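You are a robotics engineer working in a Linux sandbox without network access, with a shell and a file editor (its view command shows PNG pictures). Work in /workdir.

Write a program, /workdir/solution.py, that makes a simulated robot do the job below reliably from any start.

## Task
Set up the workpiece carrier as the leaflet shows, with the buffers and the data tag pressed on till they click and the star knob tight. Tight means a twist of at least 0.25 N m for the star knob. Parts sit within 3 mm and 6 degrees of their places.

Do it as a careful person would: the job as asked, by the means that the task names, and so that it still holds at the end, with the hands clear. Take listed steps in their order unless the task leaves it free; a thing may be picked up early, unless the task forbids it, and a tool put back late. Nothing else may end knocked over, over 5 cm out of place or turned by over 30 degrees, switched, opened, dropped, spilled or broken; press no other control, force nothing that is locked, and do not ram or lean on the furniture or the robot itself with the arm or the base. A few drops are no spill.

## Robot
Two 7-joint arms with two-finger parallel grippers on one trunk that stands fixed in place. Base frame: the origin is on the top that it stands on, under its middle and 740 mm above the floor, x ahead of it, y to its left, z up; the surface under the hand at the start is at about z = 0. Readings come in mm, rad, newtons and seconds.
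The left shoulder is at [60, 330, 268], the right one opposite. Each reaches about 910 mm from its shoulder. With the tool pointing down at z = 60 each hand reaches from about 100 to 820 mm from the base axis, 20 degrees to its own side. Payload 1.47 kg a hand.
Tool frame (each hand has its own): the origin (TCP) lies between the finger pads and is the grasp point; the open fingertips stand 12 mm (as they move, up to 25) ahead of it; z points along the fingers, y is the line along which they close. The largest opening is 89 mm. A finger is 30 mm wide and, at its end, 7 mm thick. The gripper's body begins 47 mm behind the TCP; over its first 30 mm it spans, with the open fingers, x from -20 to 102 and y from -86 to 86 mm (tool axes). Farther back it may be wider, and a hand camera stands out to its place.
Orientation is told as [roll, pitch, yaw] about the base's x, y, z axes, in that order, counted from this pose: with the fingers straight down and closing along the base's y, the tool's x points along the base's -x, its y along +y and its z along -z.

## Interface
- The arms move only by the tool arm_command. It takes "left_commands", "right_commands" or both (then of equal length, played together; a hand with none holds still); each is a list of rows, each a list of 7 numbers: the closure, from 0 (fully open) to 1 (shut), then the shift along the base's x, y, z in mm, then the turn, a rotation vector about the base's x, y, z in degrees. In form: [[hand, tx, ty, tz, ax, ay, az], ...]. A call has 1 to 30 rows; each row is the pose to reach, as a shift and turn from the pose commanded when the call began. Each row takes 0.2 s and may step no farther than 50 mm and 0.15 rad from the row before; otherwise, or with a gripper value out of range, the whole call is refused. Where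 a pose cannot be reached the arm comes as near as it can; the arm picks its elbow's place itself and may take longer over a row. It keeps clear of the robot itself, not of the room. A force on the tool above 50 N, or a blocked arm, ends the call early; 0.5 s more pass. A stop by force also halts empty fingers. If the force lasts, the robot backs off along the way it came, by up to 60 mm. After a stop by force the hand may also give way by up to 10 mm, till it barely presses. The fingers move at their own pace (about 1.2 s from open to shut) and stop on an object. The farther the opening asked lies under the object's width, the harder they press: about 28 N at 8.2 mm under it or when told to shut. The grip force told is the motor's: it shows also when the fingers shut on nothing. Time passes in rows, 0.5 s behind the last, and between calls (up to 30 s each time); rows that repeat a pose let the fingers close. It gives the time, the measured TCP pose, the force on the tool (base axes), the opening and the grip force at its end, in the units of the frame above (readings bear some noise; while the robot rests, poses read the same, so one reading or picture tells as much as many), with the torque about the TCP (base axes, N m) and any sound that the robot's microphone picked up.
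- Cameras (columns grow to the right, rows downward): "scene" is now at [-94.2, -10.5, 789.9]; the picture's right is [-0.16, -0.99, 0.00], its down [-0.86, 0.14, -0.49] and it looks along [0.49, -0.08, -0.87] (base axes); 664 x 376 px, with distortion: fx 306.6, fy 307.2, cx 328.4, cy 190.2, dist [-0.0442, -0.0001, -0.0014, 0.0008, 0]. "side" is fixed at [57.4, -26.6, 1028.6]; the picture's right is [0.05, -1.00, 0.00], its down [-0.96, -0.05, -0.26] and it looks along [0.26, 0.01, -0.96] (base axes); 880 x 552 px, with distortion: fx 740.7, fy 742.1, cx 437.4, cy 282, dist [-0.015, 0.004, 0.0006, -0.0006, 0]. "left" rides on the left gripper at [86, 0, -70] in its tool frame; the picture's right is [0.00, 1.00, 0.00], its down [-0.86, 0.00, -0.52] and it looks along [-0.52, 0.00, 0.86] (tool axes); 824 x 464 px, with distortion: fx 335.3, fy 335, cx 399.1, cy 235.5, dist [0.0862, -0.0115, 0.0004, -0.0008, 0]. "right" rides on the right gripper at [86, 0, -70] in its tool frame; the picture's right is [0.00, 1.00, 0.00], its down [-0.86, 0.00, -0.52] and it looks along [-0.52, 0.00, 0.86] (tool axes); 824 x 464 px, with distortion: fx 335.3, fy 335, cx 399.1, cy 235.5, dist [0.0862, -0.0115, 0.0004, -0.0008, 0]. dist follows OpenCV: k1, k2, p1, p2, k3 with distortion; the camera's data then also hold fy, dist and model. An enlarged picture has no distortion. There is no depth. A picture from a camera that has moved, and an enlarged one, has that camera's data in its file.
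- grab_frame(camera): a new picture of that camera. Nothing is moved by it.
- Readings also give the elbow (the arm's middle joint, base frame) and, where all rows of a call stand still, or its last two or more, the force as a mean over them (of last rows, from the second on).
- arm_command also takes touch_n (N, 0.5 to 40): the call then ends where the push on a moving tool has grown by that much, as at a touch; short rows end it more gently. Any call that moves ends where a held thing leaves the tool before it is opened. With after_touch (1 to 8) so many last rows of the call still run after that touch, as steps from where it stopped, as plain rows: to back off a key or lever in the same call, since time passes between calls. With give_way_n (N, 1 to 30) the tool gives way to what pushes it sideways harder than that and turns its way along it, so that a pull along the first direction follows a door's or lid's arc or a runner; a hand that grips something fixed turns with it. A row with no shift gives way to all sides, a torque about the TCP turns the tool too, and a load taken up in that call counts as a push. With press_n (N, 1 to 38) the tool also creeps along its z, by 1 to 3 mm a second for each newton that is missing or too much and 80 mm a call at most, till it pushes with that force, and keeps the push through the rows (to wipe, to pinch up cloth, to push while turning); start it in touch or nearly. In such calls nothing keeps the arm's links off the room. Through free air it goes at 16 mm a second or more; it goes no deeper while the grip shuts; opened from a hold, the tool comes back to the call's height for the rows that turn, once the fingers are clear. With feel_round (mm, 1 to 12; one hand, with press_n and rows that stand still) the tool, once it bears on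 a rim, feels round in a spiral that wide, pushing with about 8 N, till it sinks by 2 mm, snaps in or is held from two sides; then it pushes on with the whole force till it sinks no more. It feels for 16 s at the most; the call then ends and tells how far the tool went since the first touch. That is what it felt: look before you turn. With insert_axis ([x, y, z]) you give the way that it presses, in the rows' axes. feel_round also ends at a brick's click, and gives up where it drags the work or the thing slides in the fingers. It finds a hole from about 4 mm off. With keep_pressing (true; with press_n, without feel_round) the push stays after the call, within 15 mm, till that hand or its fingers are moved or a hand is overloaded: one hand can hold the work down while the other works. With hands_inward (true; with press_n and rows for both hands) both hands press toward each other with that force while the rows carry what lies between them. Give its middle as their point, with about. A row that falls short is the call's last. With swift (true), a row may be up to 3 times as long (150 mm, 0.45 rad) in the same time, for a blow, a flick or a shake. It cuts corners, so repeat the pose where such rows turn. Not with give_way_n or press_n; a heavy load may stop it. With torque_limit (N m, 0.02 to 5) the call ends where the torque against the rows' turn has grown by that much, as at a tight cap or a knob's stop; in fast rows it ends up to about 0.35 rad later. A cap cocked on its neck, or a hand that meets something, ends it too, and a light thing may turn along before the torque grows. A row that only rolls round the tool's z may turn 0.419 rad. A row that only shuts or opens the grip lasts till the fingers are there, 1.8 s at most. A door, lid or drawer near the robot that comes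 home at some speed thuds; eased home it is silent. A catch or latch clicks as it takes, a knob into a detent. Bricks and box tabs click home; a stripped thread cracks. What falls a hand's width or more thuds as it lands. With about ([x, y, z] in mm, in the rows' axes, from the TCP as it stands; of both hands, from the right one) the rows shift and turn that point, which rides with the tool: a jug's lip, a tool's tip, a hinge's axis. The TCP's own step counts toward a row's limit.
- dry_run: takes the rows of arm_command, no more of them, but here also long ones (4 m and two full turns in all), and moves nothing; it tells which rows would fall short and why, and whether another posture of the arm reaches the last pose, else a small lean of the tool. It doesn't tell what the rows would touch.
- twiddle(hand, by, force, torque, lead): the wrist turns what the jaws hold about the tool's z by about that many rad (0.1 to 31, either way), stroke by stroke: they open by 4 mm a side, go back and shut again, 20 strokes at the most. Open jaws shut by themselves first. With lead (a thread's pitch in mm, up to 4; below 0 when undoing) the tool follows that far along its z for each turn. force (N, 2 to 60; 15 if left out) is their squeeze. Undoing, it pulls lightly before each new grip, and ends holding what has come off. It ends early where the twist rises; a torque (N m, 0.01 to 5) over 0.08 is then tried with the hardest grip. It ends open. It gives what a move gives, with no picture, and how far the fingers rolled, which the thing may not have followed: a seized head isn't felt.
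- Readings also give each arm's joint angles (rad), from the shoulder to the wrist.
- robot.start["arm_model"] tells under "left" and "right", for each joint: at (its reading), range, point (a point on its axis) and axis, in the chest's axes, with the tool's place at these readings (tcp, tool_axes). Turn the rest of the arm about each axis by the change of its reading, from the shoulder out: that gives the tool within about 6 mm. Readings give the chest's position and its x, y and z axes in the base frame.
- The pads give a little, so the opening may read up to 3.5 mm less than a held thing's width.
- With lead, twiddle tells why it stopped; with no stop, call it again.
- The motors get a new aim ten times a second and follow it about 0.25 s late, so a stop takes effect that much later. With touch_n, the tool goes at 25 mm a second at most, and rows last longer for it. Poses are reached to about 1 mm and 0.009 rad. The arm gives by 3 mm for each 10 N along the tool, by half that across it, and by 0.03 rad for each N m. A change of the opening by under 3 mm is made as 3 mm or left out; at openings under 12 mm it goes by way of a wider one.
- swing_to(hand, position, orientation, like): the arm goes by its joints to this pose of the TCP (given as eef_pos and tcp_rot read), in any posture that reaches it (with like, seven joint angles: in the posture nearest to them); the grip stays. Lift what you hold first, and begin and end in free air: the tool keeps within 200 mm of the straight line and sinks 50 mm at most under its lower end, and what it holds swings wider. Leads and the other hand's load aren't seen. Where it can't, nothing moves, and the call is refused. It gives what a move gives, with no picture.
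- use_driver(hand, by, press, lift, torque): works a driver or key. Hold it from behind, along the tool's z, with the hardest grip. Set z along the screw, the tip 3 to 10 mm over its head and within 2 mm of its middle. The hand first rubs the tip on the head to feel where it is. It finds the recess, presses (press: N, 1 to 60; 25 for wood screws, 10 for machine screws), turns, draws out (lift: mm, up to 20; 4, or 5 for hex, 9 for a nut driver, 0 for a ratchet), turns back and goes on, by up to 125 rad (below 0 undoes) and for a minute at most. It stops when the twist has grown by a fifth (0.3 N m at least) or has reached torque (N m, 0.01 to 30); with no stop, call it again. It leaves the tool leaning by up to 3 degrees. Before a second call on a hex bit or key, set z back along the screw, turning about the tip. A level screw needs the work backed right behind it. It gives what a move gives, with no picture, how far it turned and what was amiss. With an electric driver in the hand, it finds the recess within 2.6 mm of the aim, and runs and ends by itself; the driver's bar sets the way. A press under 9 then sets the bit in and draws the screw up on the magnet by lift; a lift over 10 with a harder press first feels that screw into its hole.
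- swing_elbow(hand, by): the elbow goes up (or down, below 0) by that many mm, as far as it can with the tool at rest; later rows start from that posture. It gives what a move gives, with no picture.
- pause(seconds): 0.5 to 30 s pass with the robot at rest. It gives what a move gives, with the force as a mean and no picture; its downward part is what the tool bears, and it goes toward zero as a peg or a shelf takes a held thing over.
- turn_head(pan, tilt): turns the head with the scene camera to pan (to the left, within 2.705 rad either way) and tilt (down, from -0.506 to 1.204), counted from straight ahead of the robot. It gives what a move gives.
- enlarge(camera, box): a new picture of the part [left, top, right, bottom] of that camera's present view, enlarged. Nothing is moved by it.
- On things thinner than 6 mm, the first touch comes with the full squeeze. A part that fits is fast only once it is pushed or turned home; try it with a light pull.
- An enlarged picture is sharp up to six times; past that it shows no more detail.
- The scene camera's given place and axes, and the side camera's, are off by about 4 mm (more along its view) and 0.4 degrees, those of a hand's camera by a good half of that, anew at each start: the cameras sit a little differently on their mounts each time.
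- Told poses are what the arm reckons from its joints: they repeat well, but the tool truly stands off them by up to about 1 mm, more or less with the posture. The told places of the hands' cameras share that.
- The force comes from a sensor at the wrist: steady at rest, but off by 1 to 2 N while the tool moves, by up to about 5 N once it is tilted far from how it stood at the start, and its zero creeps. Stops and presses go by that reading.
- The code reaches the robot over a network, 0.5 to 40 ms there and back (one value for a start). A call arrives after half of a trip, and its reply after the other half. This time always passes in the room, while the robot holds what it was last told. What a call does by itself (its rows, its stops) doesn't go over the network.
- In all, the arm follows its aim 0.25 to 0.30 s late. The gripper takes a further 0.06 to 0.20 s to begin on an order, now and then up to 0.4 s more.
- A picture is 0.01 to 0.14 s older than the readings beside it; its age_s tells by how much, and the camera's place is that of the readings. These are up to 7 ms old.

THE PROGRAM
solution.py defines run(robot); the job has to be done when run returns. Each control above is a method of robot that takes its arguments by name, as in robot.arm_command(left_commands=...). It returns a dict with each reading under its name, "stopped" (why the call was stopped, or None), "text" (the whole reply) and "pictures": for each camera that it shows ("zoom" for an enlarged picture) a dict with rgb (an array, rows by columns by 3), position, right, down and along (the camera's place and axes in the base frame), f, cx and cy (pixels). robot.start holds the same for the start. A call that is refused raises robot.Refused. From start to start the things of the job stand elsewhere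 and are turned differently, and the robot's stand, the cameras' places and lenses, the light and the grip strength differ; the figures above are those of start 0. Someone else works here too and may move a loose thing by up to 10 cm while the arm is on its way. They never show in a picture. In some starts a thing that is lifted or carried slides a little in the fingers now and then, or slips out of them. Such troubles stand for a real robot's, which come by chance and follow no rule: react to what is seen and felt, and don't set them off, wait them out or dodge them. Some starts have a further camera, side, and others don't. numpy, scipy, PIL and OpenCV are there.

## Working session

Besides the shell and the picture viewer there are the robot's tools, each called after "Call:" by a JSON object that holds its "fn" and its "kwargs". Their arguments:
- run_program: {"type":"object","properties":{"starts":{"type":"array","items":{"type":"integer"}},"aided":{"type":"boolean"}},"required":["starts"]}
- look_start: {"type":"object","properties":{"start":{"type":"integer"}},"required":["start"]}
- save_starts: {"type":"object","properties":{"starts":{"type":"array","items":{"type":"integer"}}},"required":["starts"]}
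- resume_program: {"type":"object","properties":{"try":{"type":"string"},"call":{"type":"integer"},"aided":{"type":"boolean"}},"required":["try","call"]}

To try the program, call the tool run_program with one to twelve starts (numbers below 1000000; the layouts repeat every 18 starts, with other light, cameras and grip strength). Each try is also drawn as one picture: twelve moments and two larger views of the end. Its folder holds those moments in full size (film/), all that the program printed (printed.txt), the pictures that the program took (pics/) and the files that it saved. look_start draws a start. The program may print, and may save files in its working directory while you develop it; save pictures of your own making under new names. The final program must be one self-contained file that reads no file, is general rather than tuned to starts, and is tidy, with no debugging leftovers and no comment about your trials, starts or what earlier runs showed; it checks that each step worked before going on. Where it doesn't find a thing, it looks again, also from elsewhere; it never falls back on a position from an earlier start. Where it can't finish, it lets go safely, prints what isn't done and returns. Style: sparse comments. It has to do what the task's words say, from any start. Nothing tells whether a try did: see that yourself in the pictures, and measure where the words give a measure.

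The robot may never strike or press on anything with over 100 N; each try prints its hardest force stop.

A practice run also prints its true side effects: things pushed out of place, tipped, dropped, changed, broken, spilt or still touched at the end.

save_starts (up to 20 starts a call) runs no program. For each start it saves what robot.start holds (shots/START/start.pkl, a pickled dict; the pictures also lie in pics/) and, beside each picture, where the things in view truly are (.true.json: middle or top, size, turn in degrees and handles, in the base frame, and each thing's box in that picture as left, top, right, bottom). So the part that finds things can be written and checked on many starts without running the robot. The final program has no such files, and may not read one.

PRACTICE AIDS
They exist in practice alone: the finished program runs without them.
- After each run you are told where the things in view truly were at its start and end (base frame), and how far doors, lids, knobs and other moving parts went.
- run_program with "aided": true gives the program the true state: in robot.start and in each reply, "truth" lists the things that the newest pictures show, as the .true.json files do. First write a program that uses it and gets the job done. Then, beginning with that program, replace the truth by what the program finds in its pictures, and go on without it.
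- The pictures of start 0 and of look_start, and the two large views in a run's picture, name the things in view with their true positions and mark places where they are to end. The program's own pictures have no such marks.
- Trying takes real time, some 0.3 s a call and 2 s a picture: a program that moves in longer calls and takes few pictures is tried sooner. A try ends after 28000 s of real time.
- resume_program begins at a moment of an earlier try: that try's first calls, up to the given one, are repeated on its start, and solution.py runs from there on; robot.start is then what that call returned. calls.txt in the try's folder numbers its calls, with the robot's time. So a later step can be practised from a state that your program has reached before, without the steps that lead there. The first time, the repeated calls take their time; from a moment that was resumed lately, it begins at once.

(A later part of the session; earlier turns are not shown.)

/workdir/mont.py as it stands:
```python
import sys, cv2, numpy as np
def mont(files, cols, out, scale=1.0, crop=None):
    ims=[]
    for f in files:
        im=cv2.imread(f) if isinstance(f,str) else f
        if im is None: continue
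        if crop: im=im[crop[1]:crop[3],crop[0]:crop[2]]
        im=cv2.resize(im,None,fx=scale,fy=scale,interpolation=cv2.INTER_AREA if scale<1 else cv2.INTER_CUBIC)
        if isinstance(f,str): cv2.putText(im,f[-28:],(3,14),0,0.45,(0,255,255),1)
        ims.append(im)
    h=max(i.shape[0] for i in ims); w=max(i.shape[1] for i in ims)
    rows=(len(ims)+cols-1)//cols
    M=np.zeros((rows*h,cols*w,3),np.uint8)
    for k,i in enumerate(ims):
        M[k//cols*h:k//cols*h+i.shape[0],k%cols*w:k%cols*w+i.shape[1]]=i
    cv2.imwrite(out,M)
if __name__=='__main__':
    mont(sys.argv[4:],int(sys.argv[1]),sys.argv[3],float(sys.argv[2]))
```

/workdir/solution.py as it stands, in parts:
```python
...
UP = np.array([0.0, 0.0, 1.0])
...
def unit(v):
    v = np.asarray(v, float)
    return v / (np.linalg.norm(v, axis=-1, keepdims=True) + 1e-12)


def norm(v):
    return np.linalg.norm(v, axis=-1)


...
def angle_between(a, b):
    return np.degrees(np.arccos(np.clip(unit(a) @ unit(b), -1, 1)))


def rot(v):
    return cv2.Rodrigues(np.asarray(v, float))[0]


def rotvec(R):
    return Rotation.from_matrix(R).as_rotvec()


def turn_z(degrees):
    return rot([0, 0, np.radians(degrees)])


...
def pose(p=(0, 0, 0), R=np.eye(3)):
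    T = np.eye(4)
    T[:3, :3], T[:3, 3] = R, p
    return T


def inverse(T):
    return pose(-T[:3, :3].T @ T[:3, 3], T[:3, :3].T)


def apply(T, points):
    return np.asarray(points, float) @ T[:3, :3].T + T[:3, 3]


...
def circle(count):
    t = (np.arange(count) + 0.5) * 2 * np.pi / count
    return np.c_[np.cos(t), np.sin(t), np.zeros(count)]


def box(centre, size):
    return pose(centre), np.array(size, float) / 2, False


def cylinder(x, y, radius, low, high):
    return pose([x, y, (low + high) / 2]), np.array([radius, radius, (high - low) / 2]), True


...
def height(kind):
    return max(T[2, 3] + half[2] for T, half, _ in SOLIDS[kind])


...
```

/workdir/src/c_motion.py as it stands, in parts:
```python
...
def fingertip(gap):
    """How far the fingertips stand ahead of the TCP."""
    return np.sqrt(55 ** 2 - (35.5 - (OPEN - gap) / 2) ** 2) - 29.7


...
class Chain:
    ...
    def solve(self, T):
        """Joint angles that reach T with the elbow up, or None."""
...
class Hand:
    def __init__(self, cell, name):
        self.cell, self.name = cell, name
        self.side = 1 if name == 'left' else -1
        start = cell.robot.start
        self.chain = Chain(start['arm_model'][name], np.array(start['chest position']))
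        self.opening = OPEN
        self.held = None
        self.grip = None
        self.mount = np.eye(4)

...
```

View /workdir/v/a.png

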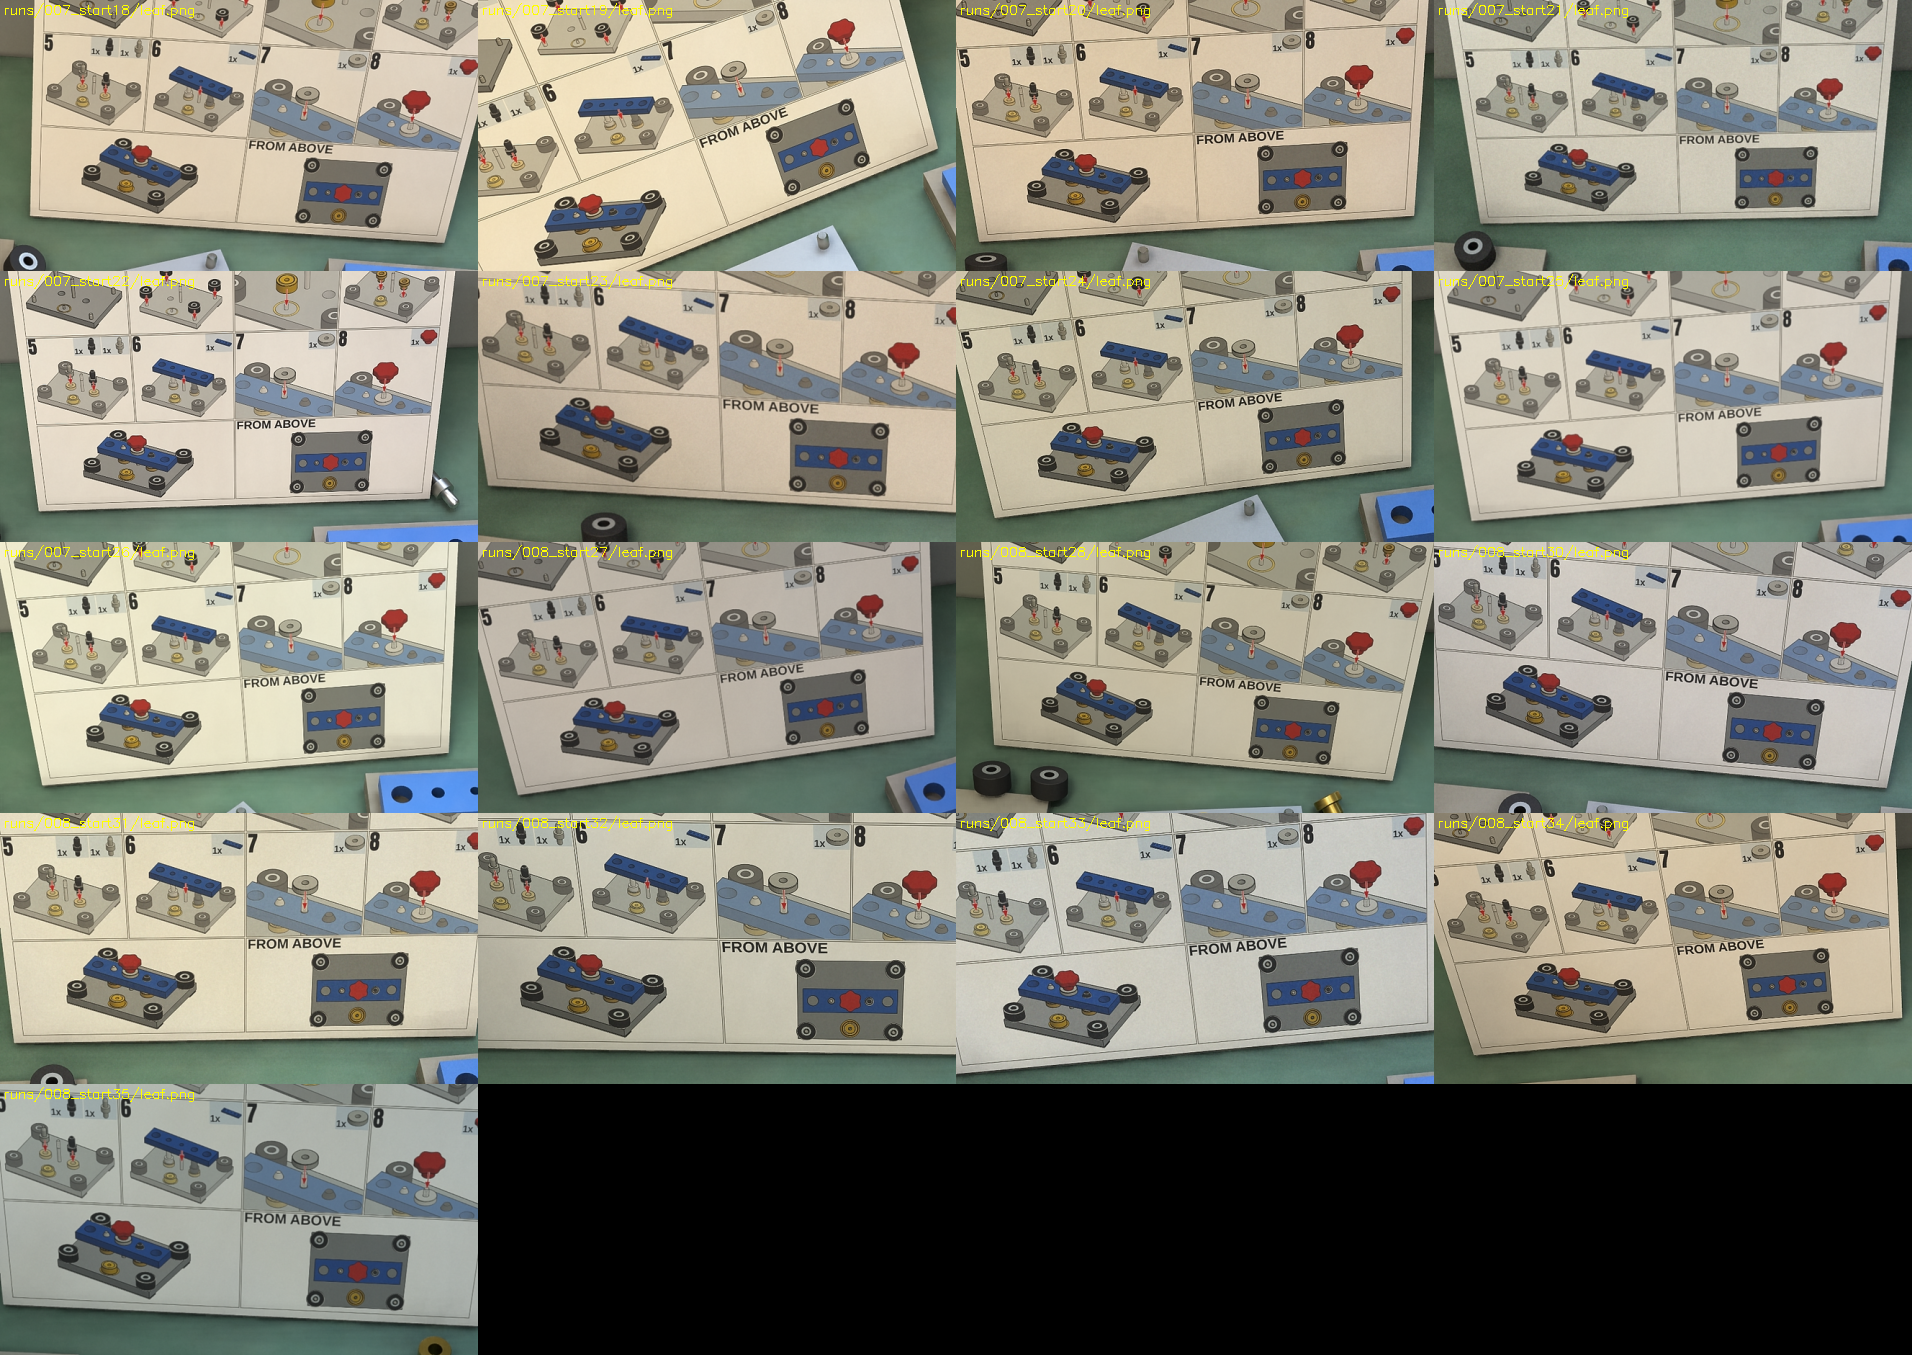

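```bash
cd /workdir
cat > src/b_things.py <<'E'

# ---------------------------------------------------------------- the kit

# Outlines of the round things as (radius, height), from the foot up.
PROFILES = {
    'buffer': [(18.5, 0), (19, 0.5), (19, 19.5), (18.5, 20)],
    'tag': [(14, 0), (15, 1), (15, 12), (14, 13)],
    'bush': [(7.3, 0), (8.8, 2.5), (8.8, 13), (14, 13), (14, 23)],
    'thin pin': [(4.3, 0), (5.8, 3), (5.8, 18), (11, 18), (11, 30), (5.8, 30), (5.8, 47.5), (2.9, 54)],
    'thick pin': [(4.3, 0), (5.8, 3), (5.8, 18), (11, 18), (11, 30), (7.8, 30), (7.8, 47.5), (4.9, 54)],
    'washer': [(15.5, 0), (16, 0.5), (16, 7.5), (15.5, 8)],
    'knob': [(9, 0), (9, 14), (18, 14), (18.7, 15), (18.7, 24), (17, 27), (14, 28)],
    'corner stud': [(5, 0), (5, 13), (3.7, 15)],
    'tag peg': [(2.7, 0), (2.7, 8), (2, 9)],
    'screw': [(4, 0), (4, 60), (3.2, 61)],
    'peg': [(4, 0), (4, 5), (3, 6)],
}
# Radii of the circles that show on the under side and on the top.
FACE_CIRCLES = {
    'buffer': ([6, 9.5], [5.2, 9.5]), 'tag': ([5], [3, 9.8, 11.2]), 'bush': ([6], [6.2]),
    'washer': ([4.3], [4.3]), 'knob': ([5.5], []),
}
STAR_LOBE = 0.095
KIT = {'buffer': 4, 'tag': 1, 'bush': 2, 'thin pin': 1, 'thick pin': 1, 'nest': 1, 'washer': 1, 'knob': 1}
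PLATE_TOP = 16.0
STUDS = [(86, 66), (-86, 66), (-86, -66), (86, -66)]
TAG_PEG = (0, -55)
BUSH_HOLES = [(-35, 0), (35, 0)]

# Flat things: size, circles on the top as (x, y, radius), and what stands on the top.
PLATES = {
    'carrier': ((200, 160, PLATE_TOP), [(*at, 9) for at in BUSH_HOLES] + [(*TAG_PEG, 16), (*TAG_PEG, 18)],
                [('corner stud', at) for at in STUDS] + [('tag peg', TAG_PEG), ('screw', (0, 0))]),
    'board A': ((190, 220, 12), [],
                [('peg', (x, y)) for x in (-45, 45) for y in (0, 65)] + [('peg', (x, -60)) for x in (-60, 0, 60)]),
    'board B': ((200, 220, 23), [(-60, -5, 9.5), (60, -5, 9.5), (-30, -62, 6.5), (30, -62, 6.5)], []),
    'nest': ((180, 48, 16), [(-70, 0, 10), (-35, 0, 6.3), (0, 0, 4.8), (35, 0, 8.3), (70, 0, 10)], []),
}
LEAFLET = pose((0, 48, 132.5), rot([np.radians(-20), 0, 0])), np.array([210, 1, 141.0]), False


def profile_solids(kind, x=0, y=0, z=0):
    profile = PROFILES[kind]
    return [cylinder(x, y, max(r0, r1) * (1 + STAR_LOBE * (kind == 'knob' and r1 > 12)), z + z0, z + z1)
            for (r0, z0), (r1, z1) in zip(profile, profile[1:]) if z1 > z0]


@functools.lru_cache(None)
def own_solids(kind):
    if kind == 'leaflet':
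        return [LEAFLET, (pose((0, 192, 0), turn_z(180)) @ LEAFLET[0], *LEAFLET[1:])]
    if kind in PROFILES:
        return profile_solids(kind)
    size, _, posts = PLATES[kind]
    solids = [box((0, 0, size[2] / 2), size)]
    solids += [cylinder(*at, PROFILES[post][0][0], 0, size[2] + height(post)) for post, at in posts]
    if kind == 'board B':
        solids += [box((x, 65, 15), (8, 64, 30)) for x in (-50, 50)]
    return solids


def height(kind):
    if kind == 'leaflet':
        return 265
    return PROFILES[kind][-1][1] if kind in PROFILES else PLATES[kind][0][2]


ROBOT_SOLIDS = [cylinder(0, 0, 62, 0, 130), cylinder(-20, 0, 40, 0, 800)] + [
    cylinder(60, y, *shape) for y in (-330, 330) for shape in ((64, 0, 12), (50, 0, 190), (75, 190, 330))]


class Thing:
    def __init__(self, kind, T, score=0.0):
        self.kind, self.T, self.score = kind, T, score
        self.fitted = False

    @property
    def axis(self):
        return self.T[:3, 2]

    @property
    def centre(self):
        return apply(self.T, [0, 0, height(self.kind) / 2])

    @property
    def tilt(self):
        return angle_between(self.axis, UP)

    def solids(self):
        return [(self.T @ T, half, is_round) for T, half, is_round in own_solids(self.kind)]

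E
cat > src/d_vision.py <<'E'

# ---------------------------------------------------------------- outlines and pictures

def ring(kind, radius, z, angles):
    if kind == 'knob' and radius > 12:
        radius = radius * (1 + STAR_LOBE * np.cos(6 * angles))
    return np.stack([radius * np.cos(angles), radius * np.sin(angles), np.full(len(angles), z)], 1)


def round_outline(kind, eye, step):
    """Pieces (points, tangents, weight, name) of the edges that a round thing shows to the eye."""
    profile = PROFILES[kind]
    count = 72
    angles = np.arange(count) * 2 * np.pi / count
    rings = [ring(kind, r, z, angles) for r, z in profile]
    tangents = [unit(np.roll(P, -1, 0) - np.roll(P, 1, 0)) for P in rings]
    normals = [-UP] + [unit(np.cross(t0 + t1, b - a))
                       for a, b, t0, t1 in zip(rings, rings[1:], tangents, tangents[1:])] + [UP]
    pieces = []
    for i, P in enumerate(rings):
        below, above = (((eye - P) * n).sum(1) > 0 for n in normals[i:i + 2])
        crease = np.mean((normals[i] * normals[i + 1]).sum(-1)) < 0.6
        weight = np.where(below != above, 1.0, 0.5 * crease * below)
        weight[np.arange(count) % max(1, round(count * step / (2 * np.pi * profile[i][0]))) > 0] = 0
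        pieces.append((P, tangents[i], weight, ('ring', i)))
    for i, (a, b) in enumerate(zip(rings, rings[1:])):
        rise = profile[i + 1][1] - profile[i][1]
        if rise < 1.5:
            continue
        facing = ((eye - a) * normals[i + 1]).sum(1)
        along = ((np.arange(int(rise / step) + 1) + 0.5) / (int(rise / step) + 1))[:, None]
        for j in np.nonzero(facing * np.roll(facing, -1) < 0)[0]:
            k = (j + 1) % count
            share = facing[j] / (facing[j] - facing[k])
            low, high = a[j] + share * (a[k] - a[j]), b[j] + share * (b[k] - b[j])
            pieces.append((low + along * (high - low), unit(high - low), 1.0, ('limb', i)))
    for side, (radii, z) in enumerate(zip(FACE_CIRCLES.get(kind, ()), (0, height(kind)))):
        if unit(eye - UP * z)[2] * (2 * side - 1) > 0.2:
            pieces += [circle_piece((0, 0, z), r, step, ('face', side, k)) for k, r in enumerate(radii)]
    points, tangents, weights, names = join(pieces)
    probes = points[:, None] + unit(eye - points)[:, None] * (0.6 * 1.35 ** np.arange(16))[:, None]
    radii, levels = np.array(profile, float).T
    limit = np.interp(probes[..., 2], levels + 1e-6 * np.arange(len(levels)), radii, left=0, right=0)
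    if kind == 'knob':
        limit *= 1 + STAR_LOBE * (limit > 12) * np.cos(6 * np.arctan2(probes[..., 1], probes[..., 0]))
    seen = (np.hypot(probes[..., 0], probes[..., 1]) > limit - 0.15).all(1)
    return points[seen], tangents[seen], weights[seen], names[seen]


def circle_piece(centre, radius, step, name):
    rim = circle(max(8, int(2 * np.pi * radius / step)))
    return rim * radius + centre, np.cross(UP, rim), 1.0, name


def line_piece(a, b, step, weight, name):
    a, b = np.array(a, float), np.array(b, float)
    count = int(norm(b - a) / step) + 1
    return a + (b - a) * ((np.arange(count) + 0.5) / count)[:, None], unit(b - a), weight, name


def join(pieces):
    points = np.vstack([p[0] for p in pieces])
    tangents = np.vstack([np.broadcast_to(p[1], p[0].shape) for p in pieces])
    weights = np.concatenate([np.broadcast_to(p[2], len(p[0])) for p in pieces])
    names = np.concatenate([np.full(len(p[0]), str(p[3])) for p in pieces])
    return points[weights > 0], tangents[weights > 0], weights[weights > 0], names[weights > 0]


def flat_outline(kind, eye, step):
    if kind == 'leaflet':
        corners = [(-210, 96, 265), (-210, 0, 0.5), (210, 0, 0.5), (210, 96, 265)]
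        return join([line_piece(a, b, 4 * step, 1.0, ('side', k)) for k, (a, b) in enumerate(zip(corners, corners[1:]))])
    (length, width, top), circles, posts = PLATES[kind]
    corners = np.array([(1, 1, 0), (-1, 1, 0), (-1, -1, 0), (1, -1, 0)]) * [length / 2, width / 2, 0]
    pieces = [circle_piece((x, y, top), r, step, ('circle', k)) for k, (x, y, r) in enumerate(circles)]
    for k, (a, b) in enumerate(zip(corners, np.roll(corners, -1, 0))):
        facing = unit(eye - a) @ unit(a + b)
        pieces.append(line_piece(a + UP * top, b + UP * top, 2.5 * step, 0.5 if facing > 0 else 1.0, ('side', k)))
        if kind == 'nest' and facing > 0.1:
            pieces.append(line_piece(a, b, 2.5 * step, 1.0, ('foot', k)))
    for k, (post, at) in enumerate(posts):
        foot = np.array([*at, top])
        points, tangents, weights, names = round_outline(post, eye - foot, step)
        pieces += [(points[names == n] + foot, tangents[names == n], weights[names == n], ('post', k, n)) for n in set(names)]
    points, tangents, weights, names = join(pieces)
    seen = ~hidden(points, eye, own_solids(kind)[1:], -1.5)
    return points[seen], tangents[seen], weights[seen], names[seen]


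def hidden(points, eye, solids, grow):
    """Which points lie behind one of the solids."""
    result = np.zeros(len(points), bool)
    for T, half, is_round in solids:
        half = np.maximum(half + grow, 0.1)
        start = (eye - T[:3, 3]) @ T[:3, :3]
        ray = (points - eye) @ T[:3, :3] + 1e-9
        near, far = np.sort([(-half - start) / ray, (half - start) / ray], 0)
        near, far = near.max(1), far.min(1)
        if is_round:
            a, b = (ray[:, :2] ** 2).sum(1), ray[:, :2] @ start[:2]
            root = np.sqrt(np.maximum(b * b - a * (start[:2] @ start[:2] - half[0] ** 2), 0))
            near, far = np.maximum(near, (-b - root) / a), np.minimum(far, (-b + root) / a)
        result |= (near < far) & (near < 1) & (far > 0)
    return result


def finger_solids(T, gap):
    solids = []
    for side, (out, back, front) in itertools.product((-1, 1), ((8, 20, 0), (11, 38, 20), (22, 52, 38), (42, 100, 52))):
        centre = (0, side * (gap + out) / 2, fingertip(gap) - (back + front) / 2)
        solids.append((T @ pose(centre), np.array([32, out, back - front]) / 2, False))
    return solids


def sample(image, pixels):
    grid = np.asarray(pixels, np.float32)
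    values = cv2.remap(image, grid.reshape(len(grid), -1, 2), None, cv2.INTER_LINEAR, borderMode=cv2.BORDER_REPLICATE)
    return values.reshape(grid.shape[:-1] + image.shape[2:])


class View:
    """An enlarged picture of a hand's camera."""

    def __init__(self, picture, hand, T, gap):
        self.hand, self.tool, self.fingers = hand, T, finger_solids(T, gap)
        axes = np.array([picture['right'], picture['down'], picture['along']]).T
        self.told = pose(picture['position'], Rotation.from_matrix(axes).as_matrix())
        self.f, self.middle = picture['f'], np.array([picture['cx'], picture['cy']])
        self.rgb = picture['rgb'].astype(np.float32)
        self.size = np.array(self.rgb.shape[1::-1])
        self.slack = np.eye(4)
        self.blurred = {}

    @property
    def T(self):
        return self.told @ self.hand.mount @ self.slack

    @property
    def eye(self):
        return self.T[:3, 3]

    def smooth(self, sigma):
        if sigma not in self.blurred:
            self.blurred[sigma] = cv2.GaussianBlur(self.rgb, (0, 0), sigma)
        return self.blurred[sigma]

    def project(self, points):
        local = apply(inverse(self.T), points)
        return local[..., :2] / np.maximum(local[..., 2:], 1) * self.f + self.middle

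    def scale(self, point):
        """Pixels for each mm."""
        return self.f / max(apply(inverse(self.T), point)[2], 1)

    def sees(self, points, solids=()):
        pixels = self.project(points)
        inside = ((pixels > 3) & (pixels < self.size - 4)).all(1)
        return inside & ~hidden(points, self.eye, self.fingers, 0.7) & ~hidden(points, self.eye, solids, -0.5)


def measure(view, thing, reach, solids=()):
    """Looks for the picture's edges within reach (mm) of the thing's outline.

    Gives the outline's points, the directions in which a move of them shows, how far off the
    edges lie along these, the points' weights and the edges' strengths.
    """
    eye = apply(inverse(thing.T), view.eye)
    scale = view.scale(thing.centre)
    step = max(1.5, 2.5 / scale)
    points, tangents, weights, names = (round_outline if thing.kind in PROFILES else flat_outline)(thing.kind, eye, step)
    points, tangents = apply(thing.T, points), tangents @ thing.T[:3, :3].T
    seen = view.sees(points, solids) & (norm(np.cross(tangents, unit(points - view.eye))) > 0.25)
    points, tangents, weights, names = points[seen], tangents[seen], weights[seen], names[seen]
    if len(points) < 6:
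        return None
    pixels = view.project(points)
    along = unit(view.project(points + 0.1 * tangents) - pixels)
    across = along[:, ::-1] * [1, -1]
    normals = unit(np.cross(tangents, points - view.eye))
    gain = ((view.project(points + 0.1 * normals) - pixels) * across).sum(1) / 0.1
    pitch = 2.0 ** np.clip(np.round(np.log2(reach * scale / 7)), 0, 2)
    half = max(2, int(np.ceil(reach * scale / pitch)))
    offsets = np.arange(-half - 2, half + 3) * pitch
    grid = pixels[:, None] + across[:, None] * offsets[:, None]
    image = view.smooth(0.8 * pitch)
    colours = sum(sample(image, grid + along[:, None] * k * pitch) for k in (-1.5, 0, 1.5)) / 3
    change = (colours[:, 2:] - colours[:, :-2]) / (colours.mean((1, 2)) + 30)[:, None, None]
    grey = change.mean(2, keepdims=True)
    slope = np.sqrt(grey[..., 0] ** 2 + 2 * ((change - grey) ** 2).sum(2))
    before, at, after = slope[:, :-2], slope[:, 1:-1], slope[:, 2:]
    strength = np.where((at >= before) & (at > after), at ** 2 / (at ** 2 + 0.06 ** 2), 0)
    place = offsets[2:-2] + pitch * np.clip(0.5 * (before - after) / np.minimum(before - 2 * at + after, -1e-6), -0.5, 0.5)
    best = np.argmax((strength + 0.3 * np.minimum(at, 1) * (strength > 0)) * np.exp(-0.5 * (place / (0.8 * half * pitch)) ** 2), 1)
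    rows = np.arange(len(points))
    return points, normals, place[rows, best] / gain, weights, strength[rows, best], names


def twist_rows(points, normals, T):
    """How a small shift and turn in the axes of T moves the points along their normals."""
    local, direction = apply(inverse(T), points), normals @ T[:3, :3]
    return np.c_[direction, np.cross(local, direction)]


def nudged(T, twist):
    return T @ pose(twist[:3], rot(twist[3:]))


def solve_robustly(A, offsets, weights, tolerance, stiffness, pull=0):
    x = np.zeros(A.shape[1])
    for width in (3, 2, 1.5, 1, 1):
        w = weights / (1 + ((offsets - A @ x) / (width * tolerance)) ** 2) ** 2
        x = np.linalg.solve(A.T @ (A * w[:, None]) + np.diag(stiffness), A.T @ (w * offsets) + stiffness * pull)
    return x


FREE = (10, 10, 10, 0.3, 0.3, 0.3)
FLAT = (10, 10, 1e-4, 1e-6, 1e-6, 0.3)
UPRIGHT = (10, 10, 10, 1e-6, 1e-6, 0.3)


def refine(thing, views, reaches, freedom=FREE, solids=()):
    """Fits the thing's pose to the edges. freedom: how far it may be off, along and about its own axes."""
    middle = pose(UP * height(thing.kind) / 2 * (thing.kind in PROFILES))
    stiffness, moved = 1 / np.array(freedom) ** 2, np.zeros(6)
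    for reach in reaches:
        rows = []
        for view in views:
            found = measure(view, thing, reach, solids)
            if found:
                points, normals, offsets, weights, strengths = found[:5]
                tolerance = max(0.3 * reach, 0.6 / view.scale(thing.centre))
                rows.append(np.c_[twist_rows(points, normals, thing.T @ middle) / tolerance,
                                  offsets / tolerance, weights * strengths])
        if not rows:
            break
        rows = np.vstack(rows)
        twist = solve_robustly(rows[:, :6], rows[:, 6], rows[:, 7], 1, stiffness, -moved)
        thing.T = nudged(thing.T @ middle, twist) @ inverse(middle)
        moved += twist
    return thing


def edge_support(thing, views, solids=()):
    """The share of the outline that the pictures bear out, and the outline's visible length in points."""
    hits = total = 0.0
    for view in views:
        tolerance = max(0.45, 0.9 / view.scale(thing.centre))
        found = measure(view, thing, 2 * tolerance, solids)
        if found:
            offsets, weights, strengths = found[2:5]
            hits += (weights * strengths * np.exp(-0.5 * (offsets / tolerance) ** 2)).sum()
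            total += weights.sum()
    return hits / (total + 5), total


def calibrate(views, plates, reaches):
    """Fits the flat things and the mounts of the cameras together; each view may be a little off."""
    hands = list({view.hand: 0 for view in views})
    spread = np.concatenate([FLAT] * len(plates) + [(2, 2, 2, 0.005, 0.005, 0.005)] * len(hands)
                            + [(0.4, 0.4, 0.4, 0.001, 0.001, 0.001)] * len(views))
    for reach in reaches:
        blocks = []
        for (i, plate), (k, view) in itertools.product(enumerate(plates), enumerate(views)):
            found = measure(view, plate, reach)
            if found:
                points, normals, offsets, weights, strengths = found[:5]
                block = np.zeros((len(points), len(spread) // 6, 6))
                block[:, i] = twist_rows(points, normals, plate.T)
                block[:, len(plates) + hands.index(view.hand)] = block[:, k - len(views)] = -twist_rows(points, normals, view.T)
                tolerance = max(0.3 * reach, 0.6 / view.scale(plate.centre))
                blocks.append(np.c_[block.reshape(len(points), -1) / tolerance, offsets / tolerance, 0.2 * weights * strengths])
        rows = np.vstack(blocks)
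        so_far = [np.r_[T[:3, 3], rotvec(T[:3, :3])] for T in [h.mount for h in hands] + [v.slack for v in views]]
        twists = iter(solve_robustly(rows[:, :-2], rows[:, -2], rows[:, -1], 1, 1 / spread ** 2,
                                     -np.r_[np.zeros(6 * len(plates)), np.ravel(so_far)]).reshape(-1, 6))
        for plate in plates:
            plate.T = nudged(plate.T, next(twists))
        for hand in hands:
            hand.mount = nudged(hand.mount, next(twists))
        for view in views:
            view.slack = nudged(view.slack, next(twists))

E
cat > build.sh <<'E'
#!/bin/bash
# build.sh lib -> lib.py (no run); build.sh FILE.. -> solution.py with the extra files appended
cd /workdir
cat src/[a-h]_*.py > lib.py
if [ "$1" != lib ]; then cat lib.py "$@" > solution.py; python3 -c "import solution"; fi
E
chmod +x build.sh; sed -i 's/SOLIDS\[kind\]/own_solids(kind)/' src/c_motion.py; ./build.sh lib
cat > dev.py <<'E'
import json,glob,sys,os,pickle,time
from lib import *
import lib
from mont import mont
np.set_printoptions(precision=2,suppress=True,linewidth=200)
NAMES={'carrier plate':'carrier','buffer board':'board A','pin board':'board B','nest plate':'nest','leaflet':'leaflet','corner buffer':'buffer','data tag':'tag','brass bush':'bush','thin locating pin':'thin pin','thick locating pin':'thick pin','thick washer':'washer','star knob':'knob'}
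DIRS=sorted(glob.glob('runs/00[678]_*'))
class H:
    def __init__(s,n): s.name=n; s.mount=np.eye(4); s.side=1 if n=='left' else -1; s.balance=np.ones(3)
def load(d):
    D=json.load(open(d+'/data.json')); hands={n:H(n) for n in ('left','right')}; views=[]
    for e in D['log']:
        p=dict(e['cam']); p['rgb']=cv2.imread(d+'/d%02d.png'%e['n'])[...,::-1]
        v=View(p,hands[e['hand']],np.array(e['T']),e['gap']); v.tag=e['tag']; v.n=e['n']; views.append(v)
    truth=[]
    for t in D['truth']:
        k=NAMES[t['name']]
        if any(x.kind==k and norm(x.c-t['centre'])<4 for x in truth): continue
        T=pose(np.array(t['centre'])-UP*t['size'][2]/2,turn_z(t['yaw']))
        if k not in PROFILES and k!='nest': T[2,3]=0
        if k=='leaflet': T=T@pose([0,-96.5,0])
        th=Thing(k,T); th.t=t; th.c=np.array(t['centre']); truth.append(th)
    return hands,views,truth
def draw(view,things,up=1,crop=None,solids=()):
    im=cv2.resize(view.rgb.astype(np.uint8)[...,::-1],None,fx=up,fy=up,interpolation=cv2.INTER_CUBIC)
    for t in things:
        pts=(round_outline if t.kind in PROFILES else flat_outline)(t.kind,apply(inverse(t.T),view.eye),1.5)[0]
        pts=apply(t.T,pts); pts=pts[view.sees(pts,solids)]
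        for u in (view.project(pts)+0.5)*up-0.5: cv2.circle(im,tuple(np.round(u*16).astype(int)),12,(255,0,255),-1,cv2.LINE_AA,4)
    if crop is not None:
        X,r=crop; u=view.project(X)*up; h=int(r*view.scale(X)*up)
        im=cv2.getRectSubPix(im,(2*h,2*h),tuple(map(float,u)))
    return im
E
cat > t1.py <<'E'
from dev import *
hands,views,truth=load(DIRS[3])
T={t.kind:t for t in truth}
vs=[v for v in views if isinstance(v.tag,str)]
t0=time.time()
calibrate(vs,[T['carrier'],T['board A'],T['board B']],[6,4,3,2,1.5,1]); print(time.time()-t0)
for h in hands.values(): print(h.mount[:3,3],np.degrees(rotvec(h.mount[:3,:3])))
for v in vs: print(v.slack[:3,3],np.degrees(rotvec(v.slack[:3,:3])))
mont([draw(vs[4],truth[:0]+[T['carrier']],2)[100:860,350:1300],draw(vs[5],[T['carrier']],2)[100:860,350:1300],draw(vs[0],[T['board A'],T['leaflet']],2)[0:760,650:1600],draw(vs[1],[T['board B'],T['nest'],T['leaflet']],2)[0:760,200:1150]],2,'v/a.png')
E
python3 t1.py
```

```text
2.6363980770111084
[-0.7  -3.95  2.84] [-0.13  0.13  0.01]
[0.14 0.35 3.88] [-0.07  0.24  0.11]
[ 0.3  -0.11  0.29] [0.01 0.01 0.01]
[-0.53 -0.15 -0.19] [ 0.03 -0.07  0.02]
[ 0.14  0.06 -0.47] [-0.01  0.01 -0.02]
[-0.05  0.05 -0.12] [-0.01 -0.01 -0.08]
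[0.21 0.22 0.06] [-0.03  0.04  0.03]
[-0.67 -0.33  0.24] [ 0.03 -0.06 -0.02]
[0.37 0.74 0.2 ] [-0.08  0.11  0.07]
[ 0.2  -0.62  0.27] [ 0.05 -0.01 -0.01]
```

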